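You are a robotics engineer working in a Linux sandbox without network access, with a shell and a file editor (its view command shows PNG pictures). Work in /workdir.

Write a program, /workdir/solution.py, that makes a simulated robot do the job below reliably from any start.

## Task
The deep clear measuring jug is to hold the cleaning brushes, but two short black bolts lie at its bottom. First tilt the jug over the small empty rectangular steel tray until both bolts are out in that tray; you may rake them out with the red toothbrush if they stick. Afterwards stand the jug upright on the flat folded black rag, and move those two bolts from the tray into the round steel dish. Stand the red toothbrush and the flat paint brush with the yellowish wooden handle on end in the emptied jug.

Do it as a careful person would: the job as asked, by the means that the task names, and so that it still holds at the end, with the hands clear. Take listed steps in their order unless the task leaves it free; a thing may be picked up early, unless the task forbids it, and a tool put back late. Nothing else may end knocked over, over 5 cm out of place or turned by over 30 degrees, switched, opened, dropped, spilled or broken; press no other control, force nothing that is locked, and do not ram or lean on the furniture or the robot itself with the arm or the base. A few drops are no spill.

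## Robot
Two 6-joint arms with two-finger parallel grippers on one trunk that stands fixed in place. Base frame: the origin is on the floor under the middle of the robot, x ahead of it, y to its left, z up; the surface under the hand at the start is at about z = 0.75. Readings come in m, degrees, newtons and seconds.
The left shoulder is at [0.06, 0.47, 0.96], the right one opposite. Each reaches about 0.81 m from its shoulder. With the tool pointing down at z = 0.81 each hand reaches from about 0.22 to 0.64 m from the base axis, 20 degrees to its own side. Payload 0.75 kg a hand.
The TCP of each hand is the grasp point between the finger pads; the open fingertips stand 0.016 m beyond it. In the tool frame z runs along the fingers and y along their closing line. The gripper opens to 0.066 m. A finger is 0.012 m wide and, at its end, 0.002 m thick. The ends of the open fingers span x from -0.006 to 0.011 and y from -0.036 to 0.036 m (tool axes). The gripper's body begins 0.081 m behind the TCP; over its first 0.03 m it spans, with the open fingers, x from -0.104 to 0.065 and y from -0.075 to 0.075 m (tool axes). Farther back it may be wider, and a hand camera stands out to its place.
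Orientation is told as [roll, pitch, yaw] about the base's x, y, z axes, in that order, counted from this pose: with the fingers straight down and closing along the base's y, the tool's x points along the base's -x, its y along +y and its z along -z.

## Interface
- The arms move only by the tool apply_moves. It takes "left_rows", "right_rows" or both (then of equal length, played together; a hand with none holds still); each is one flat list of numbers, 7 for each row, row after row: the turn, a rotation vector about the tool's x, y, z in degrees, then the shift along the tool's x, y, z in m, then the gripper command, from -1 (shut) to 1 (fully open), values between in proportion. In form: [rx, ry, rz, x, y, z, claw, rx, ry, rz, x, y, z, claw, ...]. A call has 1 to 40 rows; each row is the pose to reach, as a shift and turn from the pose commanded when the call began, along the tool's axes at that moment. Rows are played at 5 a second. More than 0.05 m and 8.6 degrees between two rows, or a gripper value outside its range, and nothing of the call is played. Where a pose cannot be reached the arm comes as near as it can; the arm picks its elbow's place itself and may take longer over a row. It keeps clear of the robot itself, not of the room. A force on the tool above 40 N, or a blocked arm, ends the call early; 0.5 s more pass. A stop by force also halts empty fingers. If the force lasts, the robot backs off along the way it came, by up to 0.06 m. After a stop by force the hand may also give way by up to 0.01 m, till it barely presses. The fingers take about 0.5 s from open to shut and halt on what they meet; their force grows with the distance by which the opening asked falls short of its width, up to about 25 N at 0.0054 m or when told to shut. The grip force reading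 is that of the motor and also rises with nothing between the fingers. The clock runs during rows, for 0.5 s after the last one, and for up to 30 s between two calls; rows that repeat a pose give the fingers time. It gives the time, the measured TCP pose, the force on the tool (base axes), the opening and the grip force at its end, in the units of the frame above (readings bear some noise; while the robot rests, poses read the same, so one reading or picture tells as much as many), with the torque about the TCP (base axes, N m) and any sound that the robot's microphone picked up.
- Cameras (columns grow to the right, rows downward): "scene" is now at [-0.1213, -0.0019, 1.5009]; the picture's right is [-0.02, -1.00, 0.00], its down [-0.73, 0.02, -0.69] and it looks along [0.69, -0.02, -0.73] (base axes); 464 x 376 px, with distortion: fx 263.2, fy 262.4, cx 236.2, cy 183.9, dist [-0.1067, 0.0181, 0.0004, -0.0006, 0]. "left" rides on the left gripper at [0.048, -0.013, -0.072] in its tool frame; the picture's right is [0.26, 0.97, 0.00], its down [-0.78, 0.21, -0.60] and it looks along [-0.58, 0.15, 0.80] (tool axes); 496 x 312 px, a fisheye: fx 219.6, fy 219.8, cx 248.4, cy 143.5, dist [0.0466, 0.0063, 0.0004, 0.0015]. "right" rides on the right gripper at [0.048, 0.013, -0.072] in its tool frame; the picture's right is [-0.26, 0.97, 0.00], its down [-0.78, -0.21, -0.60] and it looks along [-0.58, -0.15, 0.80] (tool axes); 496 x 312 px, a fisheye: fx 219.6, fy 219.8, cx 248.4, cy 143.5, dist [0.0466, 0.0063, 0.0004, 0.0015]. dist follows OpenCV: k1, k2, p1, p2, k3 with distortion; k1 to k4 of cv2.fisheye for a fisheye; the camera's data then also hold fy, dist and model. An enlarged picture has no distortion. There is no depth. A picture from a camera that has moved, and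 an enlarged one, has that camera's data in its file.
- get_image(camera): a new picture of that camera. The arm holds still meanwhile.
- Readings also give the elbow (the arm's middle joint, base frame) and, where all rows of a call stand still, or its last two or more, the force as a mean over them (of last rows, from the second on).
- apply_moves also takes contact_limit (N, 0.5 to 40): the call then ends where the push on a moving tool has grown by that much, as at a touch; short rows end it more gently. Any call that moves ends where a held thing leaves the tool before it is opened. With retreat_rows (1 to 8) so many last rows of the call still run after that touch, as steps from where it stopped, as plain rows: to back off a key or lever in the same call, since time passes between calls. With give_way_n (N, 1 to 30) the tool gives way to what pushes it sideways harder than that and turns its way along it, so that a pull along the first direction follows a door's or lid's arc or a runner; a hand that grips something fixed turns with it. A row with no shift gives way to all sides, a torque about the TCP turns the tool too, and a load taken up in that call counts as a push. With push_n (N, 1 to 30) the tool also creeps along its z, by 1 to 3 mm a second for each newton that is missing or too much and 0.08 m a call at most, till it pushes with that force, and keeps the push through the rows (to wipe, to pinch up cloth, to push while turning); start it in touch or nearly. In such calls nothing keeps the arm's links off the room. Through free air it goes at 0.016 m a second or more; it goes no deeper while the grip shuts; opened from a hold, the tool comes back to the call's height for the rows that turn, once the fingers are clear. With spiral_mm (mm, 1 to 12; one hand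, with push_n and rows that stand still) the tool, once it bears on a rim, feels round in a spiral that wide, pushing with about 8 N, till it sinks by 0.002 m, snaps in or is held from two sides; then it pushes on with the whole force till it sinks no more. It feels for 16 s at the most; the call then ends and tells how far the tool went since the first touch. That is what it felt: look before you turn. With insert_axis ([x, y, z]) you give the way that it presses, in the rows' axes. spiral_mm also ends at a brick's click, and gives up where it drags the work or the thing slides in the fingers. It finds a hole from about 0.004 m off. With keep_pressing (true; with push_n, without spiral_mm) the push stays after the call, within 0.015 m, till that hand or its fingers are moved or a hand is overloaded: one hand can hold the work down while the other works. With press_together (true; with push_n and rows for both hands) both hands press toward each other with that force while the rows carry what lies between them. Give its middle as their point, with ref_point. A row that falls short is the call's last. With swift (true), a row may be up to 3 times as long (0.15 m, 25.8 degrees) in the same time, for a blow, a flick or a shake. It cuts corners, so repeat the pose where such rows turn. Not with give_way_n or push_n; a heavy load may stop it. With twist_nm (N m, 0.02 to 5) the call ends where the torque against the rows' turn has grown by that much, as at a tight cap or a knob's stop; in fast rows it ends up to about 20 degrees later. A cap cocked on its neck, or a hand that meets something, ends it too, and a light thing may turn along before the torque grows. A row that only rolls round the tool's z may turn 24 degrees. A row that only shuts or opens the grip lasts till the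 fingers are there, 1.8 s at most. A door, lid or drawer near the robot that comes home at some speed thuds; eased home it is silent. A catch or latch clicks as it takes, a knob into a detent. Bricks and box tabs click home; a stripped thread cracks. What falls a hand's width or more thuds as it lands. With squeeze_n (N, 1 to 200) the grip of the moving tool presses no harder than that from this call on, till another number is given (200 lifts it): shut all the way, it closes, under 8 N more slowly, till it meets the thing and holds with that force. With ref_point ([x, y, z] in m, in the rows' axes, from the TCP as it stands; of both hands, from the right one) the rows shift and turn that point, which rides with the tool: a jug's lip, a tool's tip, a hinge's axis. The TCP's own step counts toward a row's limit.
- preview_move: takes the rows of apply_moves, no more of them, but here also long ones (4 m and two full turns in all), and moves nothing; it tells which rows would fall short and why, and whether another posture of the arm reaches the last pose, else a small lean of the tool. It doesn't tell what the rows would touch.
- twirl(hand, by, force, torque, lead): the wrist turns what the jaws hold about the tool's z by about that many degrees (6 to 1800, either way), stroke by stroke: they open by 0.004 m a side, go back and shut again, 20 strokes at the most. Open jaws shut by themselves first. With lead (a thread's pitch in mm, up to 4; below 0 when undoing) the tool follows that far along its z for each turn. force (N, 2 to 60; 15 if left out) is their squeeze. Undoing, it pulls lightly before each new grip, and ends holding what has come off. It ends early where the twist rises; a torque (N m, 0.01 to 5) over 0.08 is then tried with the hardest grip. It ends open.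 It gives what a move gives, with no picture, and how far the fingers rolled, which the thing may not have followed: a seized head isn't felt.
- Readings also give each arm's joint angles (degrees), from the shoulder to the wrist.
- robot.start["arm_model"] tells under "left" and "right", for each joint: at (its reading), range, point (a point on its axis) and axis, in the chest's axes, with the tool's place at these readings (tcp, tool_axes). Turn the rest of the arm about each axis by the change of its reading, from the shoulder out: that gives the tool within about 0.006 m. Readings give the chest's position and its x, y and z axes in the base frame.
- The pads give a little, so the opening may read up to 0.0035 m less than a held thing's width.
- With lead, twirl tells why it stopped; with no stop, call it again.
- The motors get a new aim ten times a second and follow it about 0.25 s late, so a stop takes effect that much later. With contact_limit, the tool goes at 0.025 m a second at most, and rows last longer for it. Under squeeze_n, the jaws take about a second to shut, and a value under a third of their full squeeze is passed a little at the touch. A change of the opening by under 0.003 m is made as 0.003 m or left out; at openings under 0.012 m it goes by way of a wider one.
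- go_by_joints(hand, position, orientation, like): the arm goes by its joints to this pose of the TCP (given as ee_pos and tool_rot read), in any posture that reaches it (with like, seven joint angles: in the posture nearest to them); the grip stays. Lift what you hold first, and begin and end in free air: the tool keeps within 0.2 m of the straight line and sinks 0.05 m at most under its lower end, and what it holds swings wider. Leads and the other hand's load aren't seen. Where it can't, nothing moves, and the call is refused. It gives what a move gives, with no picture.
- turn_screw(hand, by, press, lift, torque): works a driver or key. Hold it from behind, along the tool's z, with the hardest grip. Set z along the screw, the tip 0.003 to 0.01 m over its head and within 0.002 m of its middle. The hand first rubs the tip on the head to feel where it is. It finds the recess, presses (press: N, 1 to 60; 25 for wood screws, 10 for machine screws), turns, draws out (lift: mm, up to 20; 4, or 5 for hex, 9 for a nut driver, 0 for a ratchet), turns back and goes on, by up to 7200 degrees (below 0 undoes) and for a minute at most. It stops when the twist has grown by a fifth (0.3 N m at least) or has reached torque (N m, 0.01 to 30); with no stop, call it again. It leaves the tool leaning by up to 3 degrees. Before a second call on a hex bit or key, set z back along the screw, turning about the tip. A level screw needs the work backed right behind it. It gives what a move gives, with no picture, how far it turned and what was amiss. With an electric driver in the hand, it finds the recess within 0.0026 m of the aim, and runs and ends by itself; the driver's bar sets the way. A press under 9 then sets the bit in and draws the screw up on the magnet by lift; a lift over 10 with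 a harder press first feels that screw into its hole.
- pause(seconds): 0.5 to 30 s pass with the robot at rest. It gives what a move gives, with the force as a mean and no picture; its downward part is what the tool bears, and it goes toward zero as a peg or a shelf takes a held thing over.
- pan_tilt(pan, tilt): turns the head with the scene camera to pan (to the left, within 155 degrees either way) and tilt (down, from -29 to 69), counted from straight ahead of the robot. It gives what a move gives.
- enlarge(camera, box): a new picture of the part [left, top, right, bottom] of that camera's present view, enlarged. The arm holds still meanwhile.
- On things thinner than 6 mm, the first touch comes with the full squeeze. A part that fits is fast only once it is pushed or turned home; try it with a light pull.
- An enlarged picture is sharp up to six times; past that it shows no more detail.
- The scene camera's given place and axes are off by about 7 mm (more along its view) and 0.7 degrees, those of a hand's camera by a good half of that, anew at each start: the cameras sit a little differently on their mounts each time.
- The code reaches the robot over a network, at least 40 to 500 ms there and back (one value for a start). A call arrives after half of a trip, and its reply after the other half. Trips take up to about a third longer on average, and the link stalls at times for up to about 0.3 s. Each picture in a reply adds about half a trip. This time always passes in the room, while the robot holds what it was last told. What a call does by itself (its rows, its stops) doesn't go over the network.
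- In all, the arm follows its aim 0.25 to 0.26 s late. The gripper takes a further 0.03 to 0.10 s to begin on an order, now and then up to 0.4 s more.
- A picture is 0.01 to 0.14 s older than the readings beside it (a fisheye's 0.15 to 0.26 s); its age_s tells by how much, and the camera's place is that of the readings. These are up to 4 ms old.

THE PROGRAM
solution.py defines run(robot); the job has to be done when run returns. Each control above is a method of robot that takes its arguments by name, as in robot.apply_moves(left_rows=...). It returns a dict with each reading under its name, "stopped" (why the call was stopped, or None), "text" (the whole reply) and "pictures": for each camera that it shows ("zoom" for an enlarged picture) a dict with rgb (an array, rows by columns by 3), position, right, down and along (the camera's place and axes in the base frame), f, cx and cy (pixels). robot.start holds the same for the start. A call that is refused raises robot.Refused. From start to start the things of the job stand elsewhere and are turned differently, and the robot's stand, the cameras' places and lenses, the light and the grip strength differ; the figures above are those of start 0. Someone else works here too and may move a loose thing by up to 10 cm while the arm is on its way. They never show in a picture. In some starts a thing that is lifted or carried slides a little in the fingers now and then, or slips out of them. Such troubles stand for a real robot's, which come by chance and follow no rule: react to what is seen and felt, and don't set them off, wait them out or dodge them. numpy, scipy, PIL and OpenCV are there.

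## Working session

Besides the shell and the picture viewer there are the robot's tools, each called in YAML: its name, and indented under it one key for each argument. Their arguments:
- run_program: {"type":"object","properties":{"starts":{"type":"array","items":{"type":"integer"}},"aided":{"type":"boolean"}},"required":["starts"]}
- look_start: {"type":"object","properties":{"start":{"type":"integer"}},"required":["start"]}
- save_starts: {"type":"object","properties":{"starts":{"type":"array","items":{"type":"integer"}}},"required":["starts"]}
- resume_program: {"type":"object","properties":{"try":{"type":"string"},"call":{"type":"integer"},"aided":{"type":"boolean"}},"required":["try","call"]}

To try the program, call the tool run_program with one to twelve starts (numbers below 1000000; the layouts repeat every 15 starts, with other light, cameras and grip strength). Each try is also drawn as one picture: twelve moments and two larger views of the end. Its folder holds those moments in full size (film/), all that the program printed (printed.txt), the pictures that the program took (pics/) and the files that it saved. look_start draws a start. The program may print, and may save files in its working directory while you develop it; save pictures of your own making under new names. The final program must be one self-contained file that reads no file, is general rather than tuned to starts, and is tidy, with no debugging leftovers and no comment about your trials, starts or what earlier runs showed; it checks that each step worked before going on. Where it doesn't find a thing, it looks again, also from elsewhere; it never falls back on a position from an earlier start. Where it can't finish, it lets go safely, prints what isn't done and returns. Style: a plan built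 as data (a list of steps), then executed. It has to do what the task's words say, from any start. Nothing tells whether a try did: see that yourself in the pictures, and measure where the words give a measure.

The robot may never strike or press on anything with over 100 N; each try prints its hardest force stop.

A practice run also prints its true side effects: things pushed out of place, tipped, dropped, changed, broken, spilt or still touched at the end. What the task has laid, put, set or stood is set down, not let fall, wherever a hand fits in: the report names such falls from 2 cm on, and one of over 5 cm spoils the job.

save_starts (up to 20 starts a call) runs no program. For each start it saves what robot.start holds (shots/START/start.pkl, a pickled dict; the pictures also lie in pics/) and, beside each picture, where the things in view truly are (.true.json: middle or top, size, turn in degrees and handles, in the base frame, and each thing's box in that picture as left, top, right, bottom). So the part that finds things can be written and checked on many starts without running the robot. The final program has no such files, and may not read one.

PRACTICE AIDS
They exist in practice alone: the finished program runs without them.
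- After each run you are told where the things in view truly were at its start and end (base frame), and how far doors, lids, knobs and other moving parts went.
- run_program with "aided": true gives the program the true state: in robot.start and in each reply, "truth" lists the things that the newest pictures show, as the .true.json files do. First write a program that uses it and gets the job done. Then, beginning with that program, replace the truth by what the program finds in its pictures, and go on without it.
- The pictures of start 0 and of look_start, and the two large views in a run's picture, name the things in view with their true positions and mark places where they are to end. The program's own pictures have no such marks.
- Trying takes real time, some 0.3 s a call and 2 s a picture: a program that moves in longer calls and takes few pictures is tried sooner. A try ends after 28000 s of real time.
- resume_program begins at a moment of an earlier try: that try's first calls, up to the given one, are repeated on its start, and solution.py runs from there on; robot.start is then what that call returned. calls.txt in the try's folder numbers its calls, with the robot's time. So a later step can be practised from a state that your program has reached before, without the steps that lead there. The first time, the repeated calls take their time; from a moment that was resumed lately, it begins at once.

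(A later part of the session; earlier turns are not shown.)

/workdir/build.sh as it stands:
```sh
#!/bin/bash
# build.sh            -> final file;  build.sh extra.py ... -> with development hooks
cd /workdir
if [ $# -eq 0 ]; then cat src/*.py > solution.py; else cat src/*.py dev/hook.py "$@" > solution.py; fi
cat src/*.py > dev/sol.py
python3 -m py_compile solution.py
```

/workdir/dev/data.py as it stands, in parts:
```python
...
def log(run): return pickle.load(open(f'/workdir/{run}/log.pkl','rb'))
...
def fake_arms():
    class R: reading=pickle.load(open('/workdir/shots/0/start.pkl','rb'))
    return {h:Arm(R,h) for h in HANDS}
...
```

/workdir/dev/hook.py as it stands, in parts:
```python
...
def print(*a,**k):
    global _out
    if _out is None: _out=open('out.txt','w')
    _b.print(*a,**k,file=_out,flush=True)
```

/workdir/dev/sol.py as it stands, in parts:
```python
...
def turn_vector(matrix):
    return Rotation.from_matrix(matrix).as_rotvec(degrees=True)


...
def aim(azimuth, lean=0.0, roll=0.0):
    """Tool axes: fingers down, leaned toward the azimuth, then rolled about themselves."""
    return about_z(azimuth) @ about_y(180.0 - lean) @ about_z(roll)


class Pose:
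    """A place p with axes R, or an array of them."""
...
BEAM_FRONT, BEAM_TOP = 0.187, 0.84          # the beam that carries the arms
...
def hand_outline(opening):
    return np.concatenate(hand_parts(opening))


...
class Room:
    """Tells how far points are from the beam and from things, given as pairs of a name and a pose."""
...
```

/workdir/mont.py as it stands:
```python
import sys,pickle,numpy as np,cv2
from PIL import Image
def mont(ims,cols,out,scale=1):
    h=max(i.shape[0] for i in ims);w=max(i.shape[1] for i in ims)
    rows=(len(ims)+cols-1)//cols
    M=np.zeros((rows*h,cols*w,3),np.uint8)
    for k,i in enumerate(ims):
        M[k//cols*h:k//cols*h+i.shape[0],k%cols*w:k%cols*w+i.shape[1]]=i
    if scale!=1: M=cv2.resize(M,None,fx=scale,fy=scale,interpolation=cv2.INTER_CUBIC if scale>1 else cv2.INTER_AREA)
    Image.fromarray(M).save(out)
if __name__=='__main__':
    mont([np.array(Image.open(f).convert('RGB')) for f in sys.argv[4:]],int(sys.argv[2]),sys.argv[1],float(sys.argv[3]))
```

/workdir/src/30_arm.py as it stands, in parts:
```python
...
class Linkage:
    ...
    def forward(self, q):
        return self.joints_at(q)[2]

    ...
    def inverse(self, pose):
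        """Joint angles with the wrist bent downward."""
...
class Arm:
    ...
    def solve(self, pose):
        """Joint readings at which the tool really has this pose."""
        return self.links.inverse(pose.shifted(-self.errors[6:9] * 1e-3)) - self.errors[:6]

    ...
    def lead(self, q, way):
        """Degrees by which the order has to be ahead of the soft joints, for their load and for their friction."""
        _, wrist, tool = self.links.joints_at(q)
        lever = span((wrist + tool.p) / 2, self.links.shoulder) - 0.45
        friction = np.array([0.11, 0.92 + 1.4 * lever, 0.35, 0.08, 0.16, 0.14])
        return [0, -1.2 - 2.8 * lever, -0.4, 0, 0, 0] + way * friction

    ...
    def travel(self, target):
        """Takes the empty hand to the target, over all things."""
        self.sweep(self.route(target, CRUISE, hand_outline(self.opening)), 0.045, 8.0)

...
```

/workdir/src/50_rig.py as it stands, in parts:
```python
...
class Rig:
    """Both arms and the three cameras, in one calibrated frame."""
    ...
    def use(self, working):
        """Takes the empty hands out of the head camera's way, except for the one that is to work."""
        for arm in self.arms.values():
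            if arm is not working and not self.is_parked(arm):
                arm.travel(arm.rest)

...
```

```bash
cd /workdir && sed -n 325,420p runs/021_start32/out.txt | cut -c1-250; tail -3 runs/021_start32/calls.txt | cut -c1-300; python3 - <<'E'
import pickle
S=pickle.load(open('shots/0/start.pkl','rb'))
print(S.keys())
print(S['arm_model']['left'])
E
```

```text
  #268 t=546.3 l n=25 p=[0.258 0.631 1.101] z=[ 0. -0. -1.] q=[-39. -21. 104.  -7.  95.  -6.] w=0.032 gf=0.0 F=[-7.4, -6.8, -11.0]
> finds_again jug
   spot jug 1 (0.412,0.174,0.756 yaw 119 tilt 0) 0.74
  #271 t=549.1 l n=3 p=[0.258 0.631 1.101] z=[ 0. -0. -1.] q=[-39. -21. 104.  -7.  96.  -6.] w=0.0658 gf=0.2 F=[-7.2, -6.6, -9.6]
  #272 t=553.2 l n=17 p=[0.342 0.3   0.978] z=[ 0.1  -0.03 -0.99] q=[ 35.  -8. 116.  -9.  65. -42.] w=0.0658 gf=0.1 F=[-10.7, 8.1, -2.6]
   standing toothbrush 2 0.77 foot [16. 10.  6.] lean 13 toward 52
> locate jug paint brush
  #274 t=559.0 l n=17 p=[0.259 0.63  1.101] z=[ 0.01 -0.   -1.  ] q=[-39. -21. 104.  -7.  95.  -6.] w=0.0658 gf=0.0 F=[-7.8, -7.2, -11.5]
> finds_again jug
   spot jug 1 (0.412,0.174,0.756 yaw 119 tilt 0) 0.73
> finds_again paint brush
   spot paint brush 1 (0.274,-0.262,0.750 yaw -90 tilt 0) 0.79
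> fetch paint brush
> take paint brush
  #277 t=564.6 l n=3 p=[0.258 0.631 1.102] z=[ 0.01 -0.   -1.  ] q=[-39. -21. 104.  -6.  95.  -6.] w=0.032 gf=0.1 F=[-7.4, -6.4, -9.8]
  #278 t=571.2 l n=29 p=[ 0.276 -0.17   0.8  ] z=[ 0.01 -0.74 -0.67] q=[ 69.  54.  67.  43.  19. -65.] w=0.032 gf=0.1 F=[-3.6, 9.2, 7.5]
> finds_again paint brush
   spot paint brush 2 (0.275,-0.263,0.750 yaw -90 tilt 0) 0.75
  #281 t=574.3 l n=4 p=[ 0.275 -0.172  0.789] z=[-0.   -0.73 -0.69] q=[ 69.  56.  65.  41.  20. -62.] w=0.032 gf=0.1 F=[-9.2, 20.4, 6.9]
> finds_again paint brush
   spot paint brush 2 (0.276,-0.263,0.750 yaw -89 tilt 0) 0.74
  #284 t=577.4 l n=4 p=[ 0.273 -0.185  0.777] z=[ 0.01 -0.73 -0.69] q=[ 70.  60.  60.  37.  20. -57.] w=0.032 gf=0.0 F=[-8.0, 20.3, 8.0] left hand out of reach, approached as far as the arm can: row 3 (row 3: the arm would meet the robot's body; shor
  #285 t=578.6 l n=2 p=[ 0.276 -0.188  0.776] z=[ 0.02 -0.73 -0.68] q=[ 70.  61.  58.  36.  20. -56.] w=0.032 gf=0.0 F=[-10.5, 22.1, 7.8]
  #286 t=579.7 l n=2 p=[ 0.276 -0.188  0.777] z=[ 0.02 -0.73 -0.68] q=[ 70.  61.  58.  36.  20. -56.] w=0.032 gf=0.1 F=[-8.1, 19.8, 6.5]
  #287 t=580.7 l n=2 p=[ 0.276 -0.189  0.777] z=[ 0.01 -0.73 -0.68] q=[ 70.  61.  58.  36.  20. -56.] w=0.032 gf=0.1 F=[-7.0, 17.4, 6.7] left hand out of reach, approached as far as the arm can: row 1 (row 1: the arm would meet the robot's body; shor
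  #288 t=581.8 l n=4 p=[ 0.275 -0.19   0.777] z=[ 0.01 -0.74 -0.68] q=[ 70.  61.  58.  37.  20. -57.] w=0.032 gf=0.1 F=[-6.1, 12.6, 6.0] left hand out of reach, approached as far as the arm can: row 2 (row 2: the arm would meet the robot's body; shor
  #289 t=584.4 l n=9 p=[ 0.277 -0.189  0.79 ] z=[ 0.01 -0.74 -0.67] q=[ 70.  59.  59.  36.  20. -55.] w=0.032 gf=0.1 F=[-9.8, 22.8, 6.6]
  #290 t=585.9 l n=3 p=[ 0.276 -0.19   0.79 ] z=[ 0.02 -0.73 -0.68] q=[ 70.  59.  58.  34.  20. -54.] w=0.0 gf=19.9 F=[-8.8, 20.7, 6.4]
While trying to stand the paint brush in the jug: the fingers missed the paint brush.
> recover
> let_go
  #291 t=587.8 l n=3 p=[ 0.276 -0.19   0.79 ] z=[ 0.01 -0.73 -0.68] q=[ 70.  59.  58.  34.  21. -54.] w=0.032 gf=0.1 F=[-8.0, 20.9, 6.3]
  #292 t=590.3 l n=9 p=[ 0.278 -0.149  0.835] z=[ 0.01 -0.74 -0.68] q=[ 68.  47.  74.  43.  20. -64.] w=0.032 gf=0.1 F=[8.0, -21.0, -8.9]
  #293 t=596.6 l n=28 p=[0.269 0.644 1.117] z=[ 0.02 -0.   -1.  ] q=[-40. -18.  98.  -6.  97.  -7.] w=0.032 gf=0.0 F=[-8.4, -8.0, -10.4]
> take_stock
   spot tray 1 (0.422,-0.384,0.750 yaw 179 tilt 0) 0.93
   spot dish 1 (0.709,-0.186,0.750 yaw 0 tilt 0) 0.88
   spot rag 1 (0.357,0.157,0.750 yaw 19 tilt 0) 0.8
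   spot jug 1 (0.412,0.174,0.756 yaw 119 tilt 0) 0.7
   spot paint brush 1 (0.275,-0.262,0.750 yaw -90 tilt 0) 0.74
> locate jug paint brush
> finds_again jug
   spot jug 1 (0.412,0.174,0.756 yaw 119 tilt 0) 0.74
> finds_again paint brush
   spot paint brush 1 (0.274,-0.262,0.750 yaw -90 tilt 0) 0.79
> fetch paint brush
> take paint brush
  #302 t=615.2 l n=29 p=[ 0.277 -0.154  0.822] z=[ 0.01 -0.74 -0.67] q=[ 68.  49.  73.  47.  19. -69.] w=0.032 gf=0.2 F=[-1.7, 2.7, 6.1]
> finds_again paint brush
   spot paint brush 2 (0.276,-0.265,0.750 yaw -89 tilt 0) 0.69
  #305 t=619.3 l n=7 p=[ 0.274 -0.165  0.797] z=[ 0.02 -0.72 -0.69] q=[ 70.  54.  68.  40.  18. -62.] w=0.032 gf=0.1 F=[-7.2, 18.1, 6.6]
  #306 t=621.0 l n=5 p=[ 0.271 -0.166  0.796] z=[ 0.01 -0.72 -0.69] q=[ 70.  54.  68.  40.  19. -61.] w=0.032 gf=0.1 F=[-8.1, 18.2, 7.4]
  #307 t=622.5 l n=4 p=[ 0.271 -0.168  0.797] z=[ 0.01 -0.73 -0.69] q=[ 70.  54.  67.  40.  18. -62.] w=0.032 gf=0.1 F=[-7.4, 17.5, 7.5]
  #308 t=624.0 l n=4 p=[ 0.27  -0.168  0.795] z=[ 0.01 -0.72 -0.69] q=[ 70.  54.  67.  39.  19. -61.] w=0.032 gf=0.0 F=[-6.9, 19.2, 7.2]
> finds_again paint brush
   spot paint brush 2 (0.275,-0.263,0.750 yaw -90 tilt 0) 0.75
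  #311 t=627.7 l n=6 p=[ 0.273 -0.181  0.784] z=[ 0.01 -0.73 -0.69] q=[ 70.  58.  62.  38.  20. -59.] w=0.032 gf=0.1 F=[-9.3, 22.0, 7.8]
  #312 t=628.8 l n=4 p=[ 0.273 -0.181  0.784] z=[ 0.01 -0.73 -0.69] q=[ 70.  58.  62.  38.  20. -59.] w=0.032 gf=0.0 F=[1.4, -4.1, 0.9] left hand out of reach, approached as far as the arm can: row 2 (row 2: the arm would meet the robot's body; short
  #313 t=629.8 l n=4 p=[ 0.273 -0.181  0.783] z=[ 0.   -0.73 -0.69] q=[ 70.  58.  62.  38.  20. -59.] w=0.032 gf=0.0 F=[1.4, -4.2, 2.2] left hand out of reach, approached as far as the arm can: row 1 (row 1: the arm would meet the robot's body; short
  #314 t=630.7 l n=4 p=[ 0.271 -0.18   0.781] z=[ 0.   -0.72 -0.69] q=[ 70.  58.  62.  38.  20. -59.] w=0.032 gf=0.1 F=[5.8, -12.6, -0.5] left hand out of reach, approached as far as the arm can: row 1 (row 1: the arm would meet the robot's body; sho
  #315 t=631.6 l n=6 p=[ 0.271 -0.179  0.781] z=[ 0.   -0.72 -0.69] q=[ 70.  58.  62.  38.  20. -59.] w=0.032 gf=0.1 F=[4.5, -10.6, 0.2] left hand out of reach, approached as far as the arm can: row 1 (row 1: the arm would meet the robot's body; shor
  #316 t=632.6 l n=10 p=[ 0.271 -0.18   0.781] z=[ 0.   -0.72 -0.69] q=[ 70.  58.  62.  38.  20. -59.] w=0.032 gf=0.1 F=[4.9, -9.5, -0.4] left hand out of reach, approached as far as the arm can: row 1 (row 1: the arm would meet the robot's body; sho
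  #317 t=634.1 l n=3 p=[ 0.271 -0.179  0.78 ] z=[ 0.   -0.72 -0.69] q=[ 70.  58.  62.  38.  20. -60.] w=0.0 gf=20.3 F=[2.5, -6.7, -0.1]
While trying to stand the paint brush in the jug: the fingers missed the paint brush.
> recover
> let_go
  #318 t=635.6 l n=3 p=[ 0.271 -0.179  0.78 ] z=[ 0.   -0.72 -0.69] q=[ 70.  58.  62.  38.  20. -60.] w=0.032 gf=0.0 F=[3.5, -7.7, -0.2]
  #319 t=636.5 l n=9 p=[ 0.271 -0.179  0.78 ] z=[ 0.   -0.72 -0.69] q=[ 70.  58.  62.  38.  20. -60.] w=0.032 gf=0.1 F=[3.5, -7.3, -1.1] left hand out of reach, approached as far as the arm can: row 1 (row 1: the arm would meet the robot's body; shor
  #320 t=643.3 l n=30 p=[0.244 0.608 1.057] z=[ 0.   -0.02 -1.  ] q=[-37. -26. 116.  -6.  88.  -2.] w=0.032 gf=0.2 F=[-8.4, -6.0, -8.6]
While trying to stand the paint brush in the jug: the left arm is held back.
> recover
> let_go
  #321 t=645.0 l n=5 p=[0.242 0.606 1.056] z=[ 0.01 -0.02 -1.  ] q=[-37. -26. 117.  -6.  88.  -2.] w=0.032 gf=0.1 F=[-6.9, -6.6, -9.1]
While trying to stand the paint brush in the jug: the left arm is held back.
> recover
> let_go
  #322 t=646.8 l n=5 p=[0.243 0.605 1.058] z=[ 0.   -0.02 -1.  ] q=[-36. -26. 116.  -6.  89.  -1.] w=0.032 gf=0.0 F=[-7.0, -6.5, -9.2]
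While trying to stand the paint brush in the jug: the left arm is held back.
> recover
> let_go
  #323 t=648.5 l n=5 p=[0.245 0.607 1.058] z=[ 0.   -0.02 -1.  ] q=[-37. -26. 116.  -6.  89.  -1.] w=0.032 gf=0.1 F=[-7.6, -6.7, -8.4]
> take_stock
   spot tray 1 (0.422,-0.384,0.750 yaw 179 tilt 0) 0.93
   spot dish 1 (0.709,-0.186,0.750 yaw 0 tilt 0) 0.88
   spot rag 1 (0.360,0.157,0.750 yaw 19 tilt 0) 0.8
   spot jug 1 (0.412,0.174,0.756 yaw 119 tilt 0) 0.68
   spot paint brush 1 (0.274,-0.262,0.750 yaw -90 tilt 0) 0.74
> locate rag jug
  #330 t=655.8 l n=5 p=[0.241 0.607 1.056] z=[ 0.   -0.02 -1.  ] q=[-37. -26. 117.  -6.  88.  -2.] w=0.032 gf=0.1 F=[-7.1, -6.8, -9.1]
While trying to stand the jug upright on the rag: the left arm is held back.
> recover
> let_go
  #331 t=657.6 l n=5 p=[0.244 0.604 1.057] z=[ 0.   -0.02 -1.  ] q=[-36. -26. 116.  -6.  89.  -1.] w=0.032 gf=0.1 F=[-8.8, -5.2, -8.8]
While trying to stand the jug upright on the rag: the left arm is held back.
> recover
> let_go
384 734.3 s enlarge
385 734.6 s enlarge
386 734.9 s enlarge
dict_keys(['stopped', 'text', 'clock', 'left_ee_pos', 'left_tool_rot', 'left_ft_force', 'left_ft_torque', 'left_gripper_width', 'left_finger_force', 'left_joint angles', 'left_elbow', 'right_ee_pos', 'right_tool_rot', 'right_ft_force', 'right_ft_torque', 'right_gripper_width', 'right_finger_force', 'right_joint angles', 'right_elbow', 'chest position', 'chest axes', 'head pan, tilt', 'pictures', 'arm_model'])
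{'at': [62.34, 32.44, 0.0, 38.56, 0.09, 109.91, 62.21], 'range': [[-175.0, 175.0], [-104.0, 70.0], [0.0, 0.0], [2.0, 178.0], [-175.0, 175.0], [-105.0, 126.0], [-175.0, 175.0]], 'point': [[0.06, 0.47, -0.0481], [0.06, 0.47, 0.0], [0.06, 0.47, 0.0], [0.1581, 0.2829, 0.2212], [0.2458, 0.1154, 0.2863], [0.2897, 0.0317, 0.3189], [0.2888, 0.0331, 0.2142]], 'axis': [[0.0, 0.0, -1.0], [0.8857, 0.4643, 0.0], [0.0, 0.0, 0.0], [0.8857, 0.4643, 0.0], [-0.439, 0.8375, -0.3256], [0.8859, 0.4638, -0.0015], [0.0087, -0.0134, 0.9999]], 'slides': [False, False, False, False, False, False, False], 'tcp': [0.2881, 0.0344, 0.1192], 'tool_axes': [[-1.0, 0.0019, 0.0079], [0.002, 0.9999, 0.0134], [-0.0079, 0.0134, -0.9999]]}
```

View /workdir/runs/021_start32/film.png

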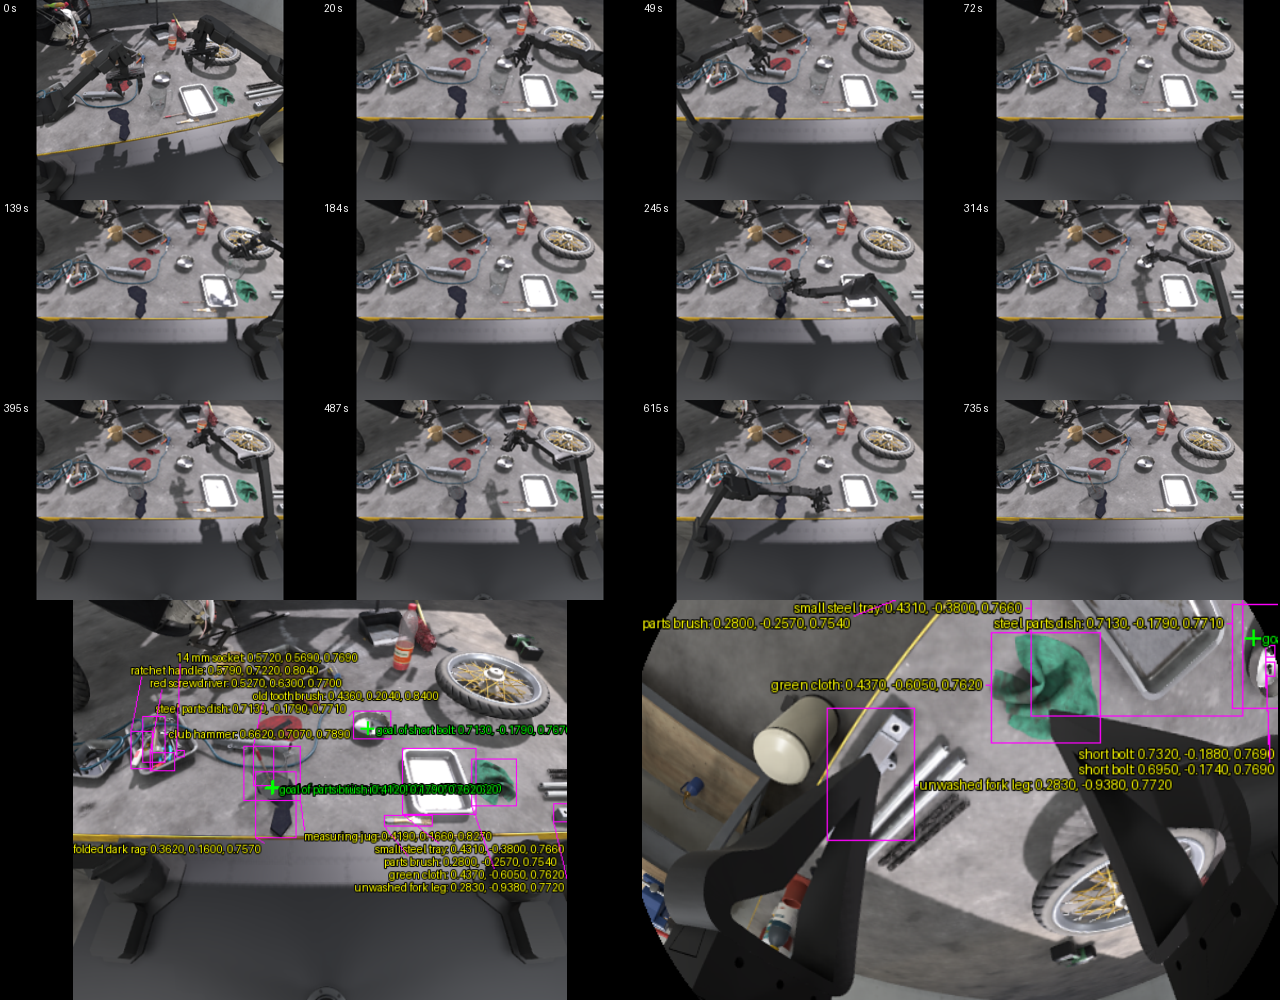

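```bash
cd /workdir && cat > dev/exp_body.py <<'E'


def run(robot):
    import re, pickle
    rig=Rig(robot); out=[]
    def prev(arm,poses):
        back=arm.told.inverse()
        rows=[[*turn_vector((back@o).R),*(back@o).p,1.0] for o in poses]
        try: r=robot.preview_move(**{arm.name+'_rows':np.ravel(rows).tolist()})
        except robot.Refused as e: return 'REFUSED '+str(e)
        return r['text']
    rig.use(None)
    for name in ('left',):
        arm=rig.arms[name]
        for az,lean,roll in ((-90,45,0),(-90,0,0),(0,0,0),(0,-20,0),(-45,0,0),(-135,30,0)):
            for y in (-0.18,0.05,0.3):
                R=aim(az,lean,roll)
                try: arm.travel(Pose([0.36,y,0.96],R))
                except Trouble as t: print('skip',az,lean,y,t); continue
                for z in (0.77,0.80,0.83,0.86,0.90,0.96,1.02):
                    xs=np.arange(0.36,0.10,-0.007)
                    t=prev(arm,[Pose([x,y,z],R) for x in xs])
                    out.append((name,az,lean,roll,y,z,xs,t))
                    print(name,az,lean,roll,y,z,'|',t[:330].replace('\n',' // '))
    pickle.dump(out,open('body.pkl','wb'))
E
./build.sh dev/exp_body.py
```

```text
(no output)
```

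run_program:
  starts: [0]
  aided: true

```text
start 0: the program ran to its end; ended at 52 s after 98 calls; force stops 0; side effects: none; picture: runs/022_start0/film.png
truly, at the start (base frame, m): measuring jug middle [0.45, -0.115, 0.822], turned -90.0 degrees; small steel tray middle [0.43, -0.38, 0.766], turned -90.0 degrees; folded dark rag middle [0.397, 0.259, 0.757], turned -101.0 degrees; short bolt middle [0.45, -0.092, 0.759], turned -90.0 degrees; steel parts dish middle [0.725, -0.239, 0.771], turned -97.0 degrees; short bolt middle [0.45, -0.132, 0.759], turned -90.0 degrees; old toothbrush middle [0.34, -0.191, 0.757], turned -90.0 degrees; parts brush middle [0.27, -0.205, 0.754], turned -125.0 degrees; green cloth middle [0.437, -0.605, 0.762], its own corners [[0.346, -0.63, 0.751], [0.424, -0.682, 0.751], [0.491, -0.572, 0.751], [0.333, -0.575, 0.751]], 46% lying open
truly, at the end (base frame, m): measuring jug middle [0.45, -0.115, 0.822], turned -90.0 degrees; small steel tray middle [0.43, -0.38, 0.766], turned -90.0 degrees; folded dark rag middle [0.397, 0.259, 0.757], turned -101.0 degrees; steel parts dish middle [0.725, -0.239, 0.771], turned -97.0 degrees; old toothbrush middle [0.34, -0.191, 0.757], turned -90.0 degrees; parts brush middle [0.27, -0.205, 0.754], turned -125.0 degrees; fork leg middle [0.625, 0.296, 0.772], turned -103.0 degrees; green cloth middle [0.437, -0.605, 0.762], its own corners [[0.346, -0.63, 0.751], [0.424, -0.682, 0.751], [0.491, -0.572, 0.751], [0.333, -0.575, 0.751]], 46% lying open; emery cloth strip middle [0.714, 0.205, 0.757], its own corners [[0.648, 0.248, 0.757], [0.756, 0.142, 0.756], [0.777, 0.159, 0.757], [0.669, 0.266, 0.757]], 100% lying open; red screwdriver middle [0.527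, 0.63, 0.77], turned -32.0 degrees; round red rag middle [0.721, 0.194, 0.753], its own corners [[0.627, 0.238, 0.753], [0.679, 0.103, 0.753], [0.811, 0.152, 0.753], [0.765, 0.287, 0.753]], 100% lying open; unwashed fork leg middle [0.283, -0.938, 0.772], turned -90.0 degrees
```

```bash
cd /workdir && head -c 5000 runs/022_start0/printed.txt; ls runs/022_start0
```

```text
body.pkl
calls.txt
film
film.png
out.txt
pics
printed.txt
solution.py
```

```bash
cd /workdir && python3 - <<'E'
import pickle,re
O=pickle.load(open('runs/022_start0/body.pkl','rb'))
print(O[0][-1])
print(O[4][-1])
for name,az,lean,roll,y,z,xs,t in O:
    m=re.findall(r"row (\d+): ([^;]*);",t)
    b=[(int(a),w) for a,w in m]
    print(az,lean,y,z,[(round(xs[a-1],3),w[:40]) for a,w in b[:2]] if b else t[:80])
E
```

```text
left hand would fall short: row 17, 18, 19, 20, 21, 22, 23, 24, 25, 26, 27, 28, 29, 30, 31, 32, 33, 34, 35, 36, 37, 38 (row 17: the arm would meet the robot's body; short by 0.005 m and 0.0 degrees; no clear posture reaches the last pose from here)
every row is in reach
-90 45 0.05 0.77 [(np.float64(0.248), "the arm would meet the robot's body")]
-90 45 0.05 0.8 [(np.float64(0.234), "the arm would meet the robot's body")]
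-90 45 0.05 0.83 [(np.float64(0.22), "the arm would meet the robot's body")]
-90 45 0.05 0.86 every row is in reach
-90 45 0.05 0.9 every row is in reach
-90 45 0.05 0.96 every row is in reach
-90 45 0.05 1.02 every row is in reach
-90 45 0.3 0.77 [(np.float64(0.248), "the arm would meet the robot's body")]
-90 45 0.3 0.8 [(np.float64(0.234), "the arm would meet the robot's body")]
-90 45 0.3 0.83 [(np.float64(0.22), "the arm would meet the robot's body")]
-90 45 0.3 0.86 [(np.float64(0.171), "the arm would meet the robot's body")]
-90 45 0.3 0.9 [(np.float64(0.122), "the arm would meet the robot's body")]
-90 45 0.3 0.96 every row is in reach
-90 45 0.3 1.02 every row is in reach
-90 0 0.05 0.77 [(np.float64(0.234), "the arm would meet the robot's body")]
-90 0 0.05 0.8 [(np.float64(0.227), "the arm would meet the robot's body")]
-90 0 0.05 0.83 [(np.float64(0.213), "the arm would meet the robot's body")]
-90 0 0.05 0.86 every row is in reach
-90 0 0.05 0.9 every row is in reach
-90 0 0.05 0.96 every row is in reach
-90 0 0.05 1.02 every row is in reach
-90 0 0.3 0.77 [(np.float64(0.234), "the arm would meet the robot's body")]
-90 0 0.3 0.8 [(np.float64(0.227), "the arm would meet the robot's body")]
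-90 0 0.3 0.83 [(np.float64(0.213), "the arm would meet the robot's body")]
-90 0 0.3 0.86 every row is in reach
-90 0 0.3 0.9 every row is in reach
-90 0 0.3 0.96 every row is in reach
-90 0 0.3 1.02 every row is in reach
0 0 0.05 0.77 [(np.float64(0.199), "the arm would meet the robot's body")]
0 0 0.05 0.8 [(np.float64(0.192), "the arm would meet the robot's body")]
0 0 0.05 0.83 [(np.float64(0.185), "the arm would meet the robot's body")]
0 0 0.05 0.86 every row is in reach
0 0 0.05 0.9 every row is in reach
0 0 0.05 0.96 every row is in reach
0 0 0.05 1.02 every row is in reach
0 0 0.3 0.77 [(np.float64(0.199), "the arm would meet the robot's body")]
0 0 0.3 0.8 [(np.float64(0.192), "the arm would meet the robot's body")]
0 0 0.3 0.83 [(np.float64(0.185), "the arm would meet the robot's body")]
0 0 0.3 0.86 every row is in reach
0 0 0.3 0.9 every row is in reach
0 0 0.3 0.96 every row is in reach
0 0 0.3 1.02 every row is in reach
0 -20 0.05 0.77 [(np.float64(0.185), "the arm would meet the robot's body")]
0 -20 0.05 0.8 [(np.float64(0.185), "the arm would meet the robot's body")]
0 -20 0.05 0.83 [(np.float64(0.185), "the arm would meet the robot's body")]
0 -20 0.05 0.86 every row is in reach
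0 -20 0.05 0.9 every row is in reach
0 -20 0.05 0.96 every row is in reach
0 -20 0.05 1.02 [(np.float64(0.36), 'joint 5 at its end (1 is at the shoulder')]
0 -20 0.3 0.77 [(np.float64(0.185), "the arm would meet the robot's body")]
0 -20 0.3 0.8 [(np.float64(0.185), "the arm would meet the robot's body")]
0 -20 0.3 0.83 [(np.float64(0.185), "the arm would meet the robot's body")]
0 -20 0.3 0.86 every row is in reach
0 -20 0.3 0.9 every row is in reach
0 -20 0.3 0.96 every row is in reach
0 -20 0.3 1.02 every row is in reach
-45 0 0.05 0.77 [(np.float64(0.234), "the arm would meet the robot's body")]
-45 0 0.05 0.8 [(np.float64(0.22), "the arm would meet the robot's body")]
-45 0 0.05 0.83 [(np.float64(0.213), "the arm would meet the robot's body")]
-45 0 0.05 0.86 every row is in reach
-45 0 0.05 0.9 every row is in reach
-45 0 0.05 0.96 every row is in reach
-45 0 0.05 1.02 every row is in reach
-45 0 0.3 0.77 [(np.float64(0.234), "the arm would meet the robot's body")]
-45 0 0.3 0.8 [(np.float64(0.227), "the arm would meet the robot's body")]
-45 0 0.3 0.83 [(np.float64(0.213), "the arm would meet the robot's body")]
-45 0 0.3 0.86 every row is in reach
-45 0 0.3 0.9 every row is in reach
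-45 0 0.3 0.96 every row is in reach
-45 0 0.3 1.02 every row is in reach
-135 30 0.05 0.77 [(np.float64(0.213), "the arm would meet the robot's body")]
-135 30 0.05 0.8 [(np.float64(0.213), "the arm would meet the robot's body")]
-135 30 0.05 0.83 [(np.float64(0.206), "the arm would meet the robot's body")]
-135 30 0.05 0.86 every row is in reach
-135 30 0.05 0.9 every row is in reach
-135 30 0.05 0.96 every row is in reach
-135 30 0.05 1.02 every row is in reach
-135 30 0.3 0.77 [(np.float64(0.213), "the arm would meet the robot's body")]
-135 30 0.3 0.8 [(np.float64(0.213), "the arm would meet the robot's body")]
-135 30 0.3 0.83 [(np.float64(0.206), "the arm would meet the robot's body")]
-135 30 0.3 0.86 every row is in reach
-135 30 0.3 0.9 every row is in reach
-135 30 0.3 0.96 every row is in reach
-135 30 0.3 1.02 every row is in reach
```

```bash
cd /workdir/dev && export OMP_NUM_THREADS=1 OPENBLAS_NUM_THREADS=1 && head -8 ../runs/021_start32/out.txt | cut -c1-200; grep -A3 "^head" ../runs/021_start32/out.txt; python3 - <<'E'
from data import *
import re
O=pickle.load(open('../runs/022_start0/body.pkl','rb'))
room=Room([])
for name,az,lean,roll,y,z,xs,t in O:
    m=re.findall(r"row (\d+): the arm would meet[^;]*; short by ([\d.]+)",t)
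    if m and y==0.05:
        x=xs[int(m[0][0])-1]+float(m[0][1]); P=Pose([x,y,z],aim(az,lean,roll))
        pts=P(hand_outline(0.066)); b=np.maximum(pts[:,0]-BEAM_FRONT,pts[:,2]-BEAM_TOP); k=b.argmin()
        print(az,lean,z,'x',round(x,3),'clear',round(b[k],3),'at',pts[k],'tool',hand_outline(0.066)[k])
L=log('runs/021_start32'); e=[e for e in L if e['n']==283][0]
arms=fake_arms(); a=arms['left']; a.errors=e['errors']['left']
for x,y,z in((0.273,-0.185,0.777),):
    P=Pose([x,y,z],aim(-90,46)); q=a.solve(P); O_=a.links.forward(q); print(O_.p,O_.R[:,2],O_.R[:,1]); O_=a.links.forward(q+a.lead(q,np.ones(6))); print(O_.p,O_.R)
print(e['read']['left_ee_pos'],e['read']['left_tool_rot'])
E
```

```text
  #2 t=4.3 r n=11 p=[ 0.26  -0.629  1.099] z=[ 0. -0. -1.] q=[-39. -19. 102.   0.  97.  -4.] w=0.066 gf=0.1 F=[-7.1, 7.3, -6.8]
  #3 t=8.3 l n=16 p=[0.258 0.629 1.099] z=[-0. -0. -1.] q=[-39. -19. 102.   0.  97.  -4.] w=0.066 gf=0.1 F=[-8.0, -7.4, -8.4]
  #11 t=13.9 r n=13 p=[ 0.519 -0.303  0.973] z=[ 0.08  0.05 -1.  ] q=[ 20.  23.  74.   1.  77. -11.] w=0.066 gf=0.0 F=[-18.4, -7.9, -4.3]
  #14 t=18.6 r n=12 p=[ 0.422 -0.2    0.971] z=[-0.03  0.17 -0.99] q=[ 33.  17.  85.   9.  74. -69.] w=0.066 gf=0.1 F=[14.8, 8.1, 0.4]
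  #17 t=23.4 r n=13 p=[ 0.301 -0.05   0.972] z=[ 0.  0. -1.] q=[60. 26. 70.  0. 84. 40.] w=0.066 gf=0.1 F=[-10.7, -20.5, -6.1]
  #20 t=30.1 r n=22 p=[ 0.359 -0.119  0.98 ] z=[ 0.25 -0.04 -0.97] q=[  55.   17.   84.  -14.   73. -111.] w=0.066 gf=0.2 F=[4.9, 7.8, -4.0]
  #23 t=35.7 r n=17 p=[ 0.33  -0.219  0.971] z=[-0.17 -0.29 -0.94] q=[ 46.  16.  87.  -5.  95. -14.] w=0.066 gf=0.1 F=[0.1, 0.5, 3.8]
  #26 t=41.1 r n=16 p=[ 0.258 -0.629  1.099] z=[-0.  0. -1.] q=[-39. -19. 103.   0.  97.  -4.] w=0.066 gf=0.0 F=[-8.6, 7.9, -10.4]
head [-9.84 -8.93  0.93  1.14 -0.01 -0.33] 
right [ 0.46  0.24 -0.2  -3.47  0.84 -1.73 -5.43  1.32 -0.48  0.67  0.12  0.12 -0.19  0.04 -0.03] 
left [-1.61 -0.14 -0.19  7.    2.06  0.61  9.81  2.65  0.63 -4.52  0.89  4.39  0.22 -0.27 -0.12] 
support [247, 220, 297, 204, 255, 162, 214, 439, 241, 431] cpu 26.7
-90 45 0.77 x 0.253 clear -0.01 at [0.177 0.099 0.825] tool [-0.004 -0.076 -0.073]
-90 45 0.8 x 0.238 clear -0.01 at [0.177 0.095 0.828] tool [ 0.012 -0.061 -0.052]
-90 45 0.83 x 0.228 clear -0.008 at [0.179 0.076 0.832] tool [ 0.017 -0.049 -0.02 ]
-90 0 0.77 x 0.238 clear -0.01 at [0.177 0.023 0.822] tool [-0.027 -0.061 -0.052]
-90 0 0.8 x 0.234 clear -0.009 at [0.178 0.031 0.83 ] tool [-0.019 -0.056 -0.03 ]
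-90 0 0.83 x 0.22 clear -0.009 at [0.178 0.043 0.83 ] tool [-0.007 -0.042  0.   ]
0 0 0.77 x 0.205 clear -0.01 at [0.177 0.011 0.822] tool [ 0.028 -0.039 -0.052]
0 0 0.8 x 0.196 clear -0.01 at [0.177 0.013 0.83 ] tool [ 0.019 -0.037 -0.03 ]
0 0 0.83 x 0.19 clear -0.009 at [0.178 0.014 0.83 ] tool [ 0.012 -0.036  0.   ]
0 -20 0.77 x 0.189 clear -0.012 at [0.175 0.017 0.762] tool [ 0.01  -0.033  0.013]
0 -20 0.8 x 0.192 clear -0.009 at [0.178 0.017 0.792] tool [ 0.01  -0.033  0.013]
0 -20 0.83 x 0.192 clear -0.009 at [0.178 0.017 0.822] tool [ 0.01  -0.033  0.013]
-45 0 0.77 x 0.239 clear -0.011 at [0.176 0.027 0.822] tool [ 0.028 -0.061 -0.052]
-45 0 0.8 x 0.23 clear -0.01 at [0.177 0.024 0.83 ] tool [ 0.019 -0.056 -0.03 ]
-45 0 0.83 x 0.217 clear -0.007 at [0.179 0.026 0.833] tool [ 0.01  -0.044 -0.003]
-135 30 0.77 x 0.218 clear -0.012 at [0.175 0.092 0.817] tool [-0.024 -0.06  -0.04 ]
-135 30 0.8 x 0.218 clear -0.008 at [0.179 0.085 0.828] tool [-0.017 -0.053 -0.023]
-135 30 0.83 x 0.211 clear -0.009 at [0.178 0.074 0.83 ] tool [-0.006 -0.041  0.003]
[ 0.255 -0.19   0.772] [ 0.035 -0.706 -0.708] [ 0.989 -0.076  0.125]
[ 0.254 -0.192  0.778] [[ 0.141  0.989  0.034]
 [ 0.699 -0.076 -0.711]
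 [-0.701  0.124 -0.702]]
[0.2568, -0.1763, 0.7831] [9.3, -44.7, -100.6]
```

```bash
cd /workdir && grep -n -B22 -A12 "cannot reach" runs/021_start27/out.txt | cut -c1-200; echo; grep -n -B12 -A25 "cannot reach" runs/021_start34/out.txt | cut -c1-200
```

```text
293-   spot jug 1 (0.306,0.136,0.756 yaw 42 tilt 0) 0.51
294-> finds_again paint brush
295-   spot paint brush 1 (0.282,-0.210,0.750 yaw -90 tilt 0) 0.87
296-> fetch paint brush
297-> take paint brush
298-  #241 t=549.2 r n=21 p=[ 0.282 -0.118  0.799] z=[ 0.   -0.64 -0.77] q=[ 65.  50.  70. -15.  97. 160.] w=0.032 gf=0.0 F=[-0.5, -0.9, 4.6]
299-> finds_again paint brush
300-   spot paint brush 2 (0.281,-0.210,0.750 yaw -92 tilt 0) 0.85
301-  #244 t=552.3 r n=2 p=[ 0.283 -0.126  0.791] z=[-0.02 -0.64 -0.77] q=[ 64.  50.  72. -14.  96. 162.] w=0.032 gf=0.2 F=[2.0, 6.0, 3.4]
302-> finds_again paint brush
303-   spot paint brush 2 (0.282,-0.210,0.750 yaw -91 tilt 0) 0.85
304-  #247 t=556.1 r n=5 p=[ 0.282 -0.141  0.776] z=[-0.01 -0.65 -0.76] q=[ 64.  50.  76. -15.  92. 162.] w=0.032 gf=0.0 F=[8.9, 18.1, -7.5]
305-  #248 t=557.3 r n=2 p=[ 0.283 -0.138  0.777] z=[-0.01 -0.64 -0.77] q=[ 64.  50.  76. -15.  92. 161.] w=0.032 gf=0.0 F=[-1.1, -1.6, -6.6]
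306-  #249 t=558.9 r n=4 p=[ 0.282 -0.147  0.769] z=[-0.   -0.64 -0.77] q=[ 63.  50.  79. -15.  89. 162.] w=0.032 gf=0.2 F=[7.7, 19.1, -4.3]
307-  #250 t=560.5 r n=4 p=[ 0.282 -0.149  0.768] z=[-0.   -0.64 -0.77] q=[ 63.  50.  79. -15.  89. 162.] w=0.032 gf=0.1 F=[5.3, 12.0, -5.9]
308-  #251 t=562.3 r n=3 p=[ 0.282 -0.15   0.769] z=[-0.01 -0.65 -0.76] q=[ 63.  49.  79. -15.  89. 162.] w=0.0152 gf=33.6 F=[-3.2, -3.4, -0.3]
309-  #252 t=565.3 r n=10 p=[ 0.27  -0.143  0.772] z=[-0.01 -0.65 -0.76] q=[ 65.  49.  79. -14.  90. 163.] w=0.0152 gf=32.6 F=[-3.9, -9.5, 0.9]
310-  #253 t=568.1 r n=10 p=[ 0.35  -0.142  0.821] z=[-0.01 -0.64 -0.77] q=[ 57.  51.  65. -19. 100. 153.] w=0.0152 gf=33.5 F=[-12.6, -17.3, 2.2]
311-> check_hold
312-   seat change mm [-0.4  0.3 -0.6] deg [-0.6 -0.6 -1.2]
313-> put jug
314-> bring jug
315:While trying to stand the paint brush in the jug: the right hand cannot reach [0.39 0.01 1.05].
316-> recover
317-> let_go
318-> check_hold
319-   seat change mm [-0.2 -0.1  0.1] deg [ 0.1  0.  -0.2]
320-> put
321-> bring
322-  #258 t=578.4 r n=24 p=[ 0.344 -0.081  0.813] z=[ 0.61 -0.21 -0.76] q=[ 69.  38.  92. -47.  60. 119.] w=0.0152 gf=33.2 F=[0.6, 2.7, 5.4]
323-> check_hold
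324-   seat change mm [-0.5  0.3 -0.4] deg [-0.2  0.3 -0.4]
325-  #261 t=582.3 r n=6 p=[ 0.347 -0.079  0.784] z=[ 0.62 -0.2  -0.76] q=[ 69.  42.  92. -49.  57. 122.] w=0.0152 gf=32.9 F=[-5.3, -10.0, 6.1]
326-  #262 t=583.5 r n=2 p=[ 0.347 -0.081  0.781] z=[ 0.61 -0.21 -0.76] q=[ 69.  42.  92. -50.  57. 122.] w=0.0152 gf=33.5 F=[-0.9, -4.1, 3.9]
327-  #263 t=585.1 r n=4 p=[ 0.346 -0.081  0.77 ] z=[ 0.61 -0.2  -0.76] q=[ 69.  43.  92. -50.  56. 123.] w=0.0152 gf=33.2 F=[-2.2, -6.9, 4.8]

350-  #287 t=715.0 r n=6 p=[ 0.342 -0.079  0.776] z=[-0.46 -0.22 -0.86] q=[  50.   61.   50.   10.   98. -158.] w=0.032 gf=0.1 F=[22.1, 24.8, -7.1]
351-  #288 t=716.2 r n=2 p=[ 0.341 -0.077  0.778] z=[-0.45 -0.21 -0.87] q=[  50.   60.   51.   10.   98. -158.] w=0.032 gf=0.1 F=[19.3, 20.7, -8.9]
352-  #289 t=717.8 r n=4 p=[ 0.341 -0.077  0.778] z=[-0.45 -0.21 -0.87] q=[  50.   60.   51.   10.   98. -158.] w=0.032 gf=0.1 F=[-7.5, -9.1, 1.5]
353-  #290 t=719.0 r n=2 p=[ 0.342 -0.077  0.78 ] z=[-0.45 -0.21 -0.87] q=[  50.   60.   50.   10.   98. -158.] w=0.032 gf=0.0 F=[-16.2, -17.9, 1.6]
354-  #291 t=720.9 r n=5 p=[ 0.339 -0.078  0.769] z=[-0.45 -0.21 -0.87] q=[  50.   60.   52.   10.   96. -158.] w=0.032 gf=0.0 F=[16.8, 18.3, -4.9]
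355-  #292 t=722.1 r n=2 p=[ 0.337 -0.079  0.77 ] z=[-0.45 -0.21 -0.87] q=[  50.   60.   53.   10.   96. -158.] w=0.032 gf=0.0 F=[19.1, 21.9, -8.3]
356-  #293 t=723.7 r n=3 p=[ 0.337 -0.079  0.77 ] z=[-0.45 -0.21 -0.87] q=[  50.   60.   53.   10.   96. -158.] w=0.0152 gf=23.8 F=[9.1, 10.6, -2.1]
357-  #294 t=726.3 r n=8 p=[ 0.372 -0.079  0.825] z=[-0.45 -0.21 -0.87] q=[  48.   62.   38.   10.  108. -158.] w=0.0152 gf=24.1 F=[-24.9, -24.9, -0.4]
358-> check_hold
359-   seat change mm [-0.1  0.2 -1. ] deg [-0.5 -0.1 -1.1]
360-> put
361-> bring
362:While trying to stand the paint brush in the jug: the right hand cannot reach [ 0.39 -0.05  0.99].
363-> recover
364-> let_go
365-> check_hold
366-   seat change mm [-0.1 -0.2 -0.1] deg [-0.   0.1 -0.2]
367-> put
368-> bring
369-  #299 t=736.3 r n=26 p=[ 0.385 -0.05   0.815] z=[-0.24  0.43 -0.87] q=[  42.   42.   80.   33.   58. -100.] w=0.0152 gf=23.8 F=[4.5, 2.7, 5.5]
370-> check_hold
371-   seat change mm [ 0.7 -0.6 -1. ] deg [ 0.4 -0.5  1.2]
372-  #302 t=740.0 r n=4 p=[ 0.383 -0.051  0.815] z=[-0.26  0.43 -0.86] q=[ 42.  42.  80.  34.  59. -99.] w=0.0152 gf=24.0 F=[10.8, 10.4, -5.3]
373-  #303 t=742.2 r n=7 p=[ 0.387 -0.05   0.787] z=[-0.25  0.44 -0.86] q=[  42.   45.   80.   36.   56. -101.] w=0.0152 gf=23.4 F=[4.4, 3.8, 5.7]
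374-  #304 t=743.4 r n=2 p=[ 0.386 -0.052  0.783] z=[-0.25  0.44 -0.86] q=[  42.   45.   80.   36.   56. -102.] w=0.0152 gf=23.8 F=[-2.8, -0.8, 2.9]
375-  #305 t=745.1 r n=4 p=[ 0.384 -0.053  0.77 ] z=[-0.26  0.43 -0.86] q=[  42.   47.   80.   36.   55. -103.] w=0.0152 gf=23.9 F=[0.0, -0.9, 4.8]
376-  #306 t=746.7 r n=3 p=[ 0.384 -0.052  0.77 ] z=[-0.26  0.44 -0.86] q=[  42.   47.   80.   37.   55. -103.] w=0.0323 gf=0.1 F=[-1.8, -1.5, 4.2]
377-  #307 t=749.1 r n=8 p=[ 0.395 -0.073  0.807] z=[-0.26  0.43 -0.86] q=[  39.   42.   81.   35.   59. -102.] w=0.0323 gf=0.2 F=[12.4, 11.8, -7.6]
378-  #308 t=755.3 r n=26 p=[ 0.257 -0.631  1.101] z=[ 0.  0. -1.] q=[-39. -20. 102.  -1.  98.  -6.] w=0.0323 gf=0.2 F=[-8.3, 7.7, -11.7]
379-> take_stock
380-   spot tray 1 (0.433,-0.278,0.750 yaw -180 tilt 0) 0.96
381-   spot dish 1 (0.634,-0.070,0.750 yaw 0 tilt 0) 0.89
382-   spot rag 1 (0.358,0.293,0.750 yaw -130 tilt 0) 0.78
383-   spot jug 1 (0.320,0.248,0.756 yaw 131 tilt 0) 0.62
384-   spot paint brush 1 (0.352,0.000,0.750 yaw 119 tilt 0) 0.87
385-< recover cpu 9
386-> locate jug paint brush
387-> finds_again jug
```

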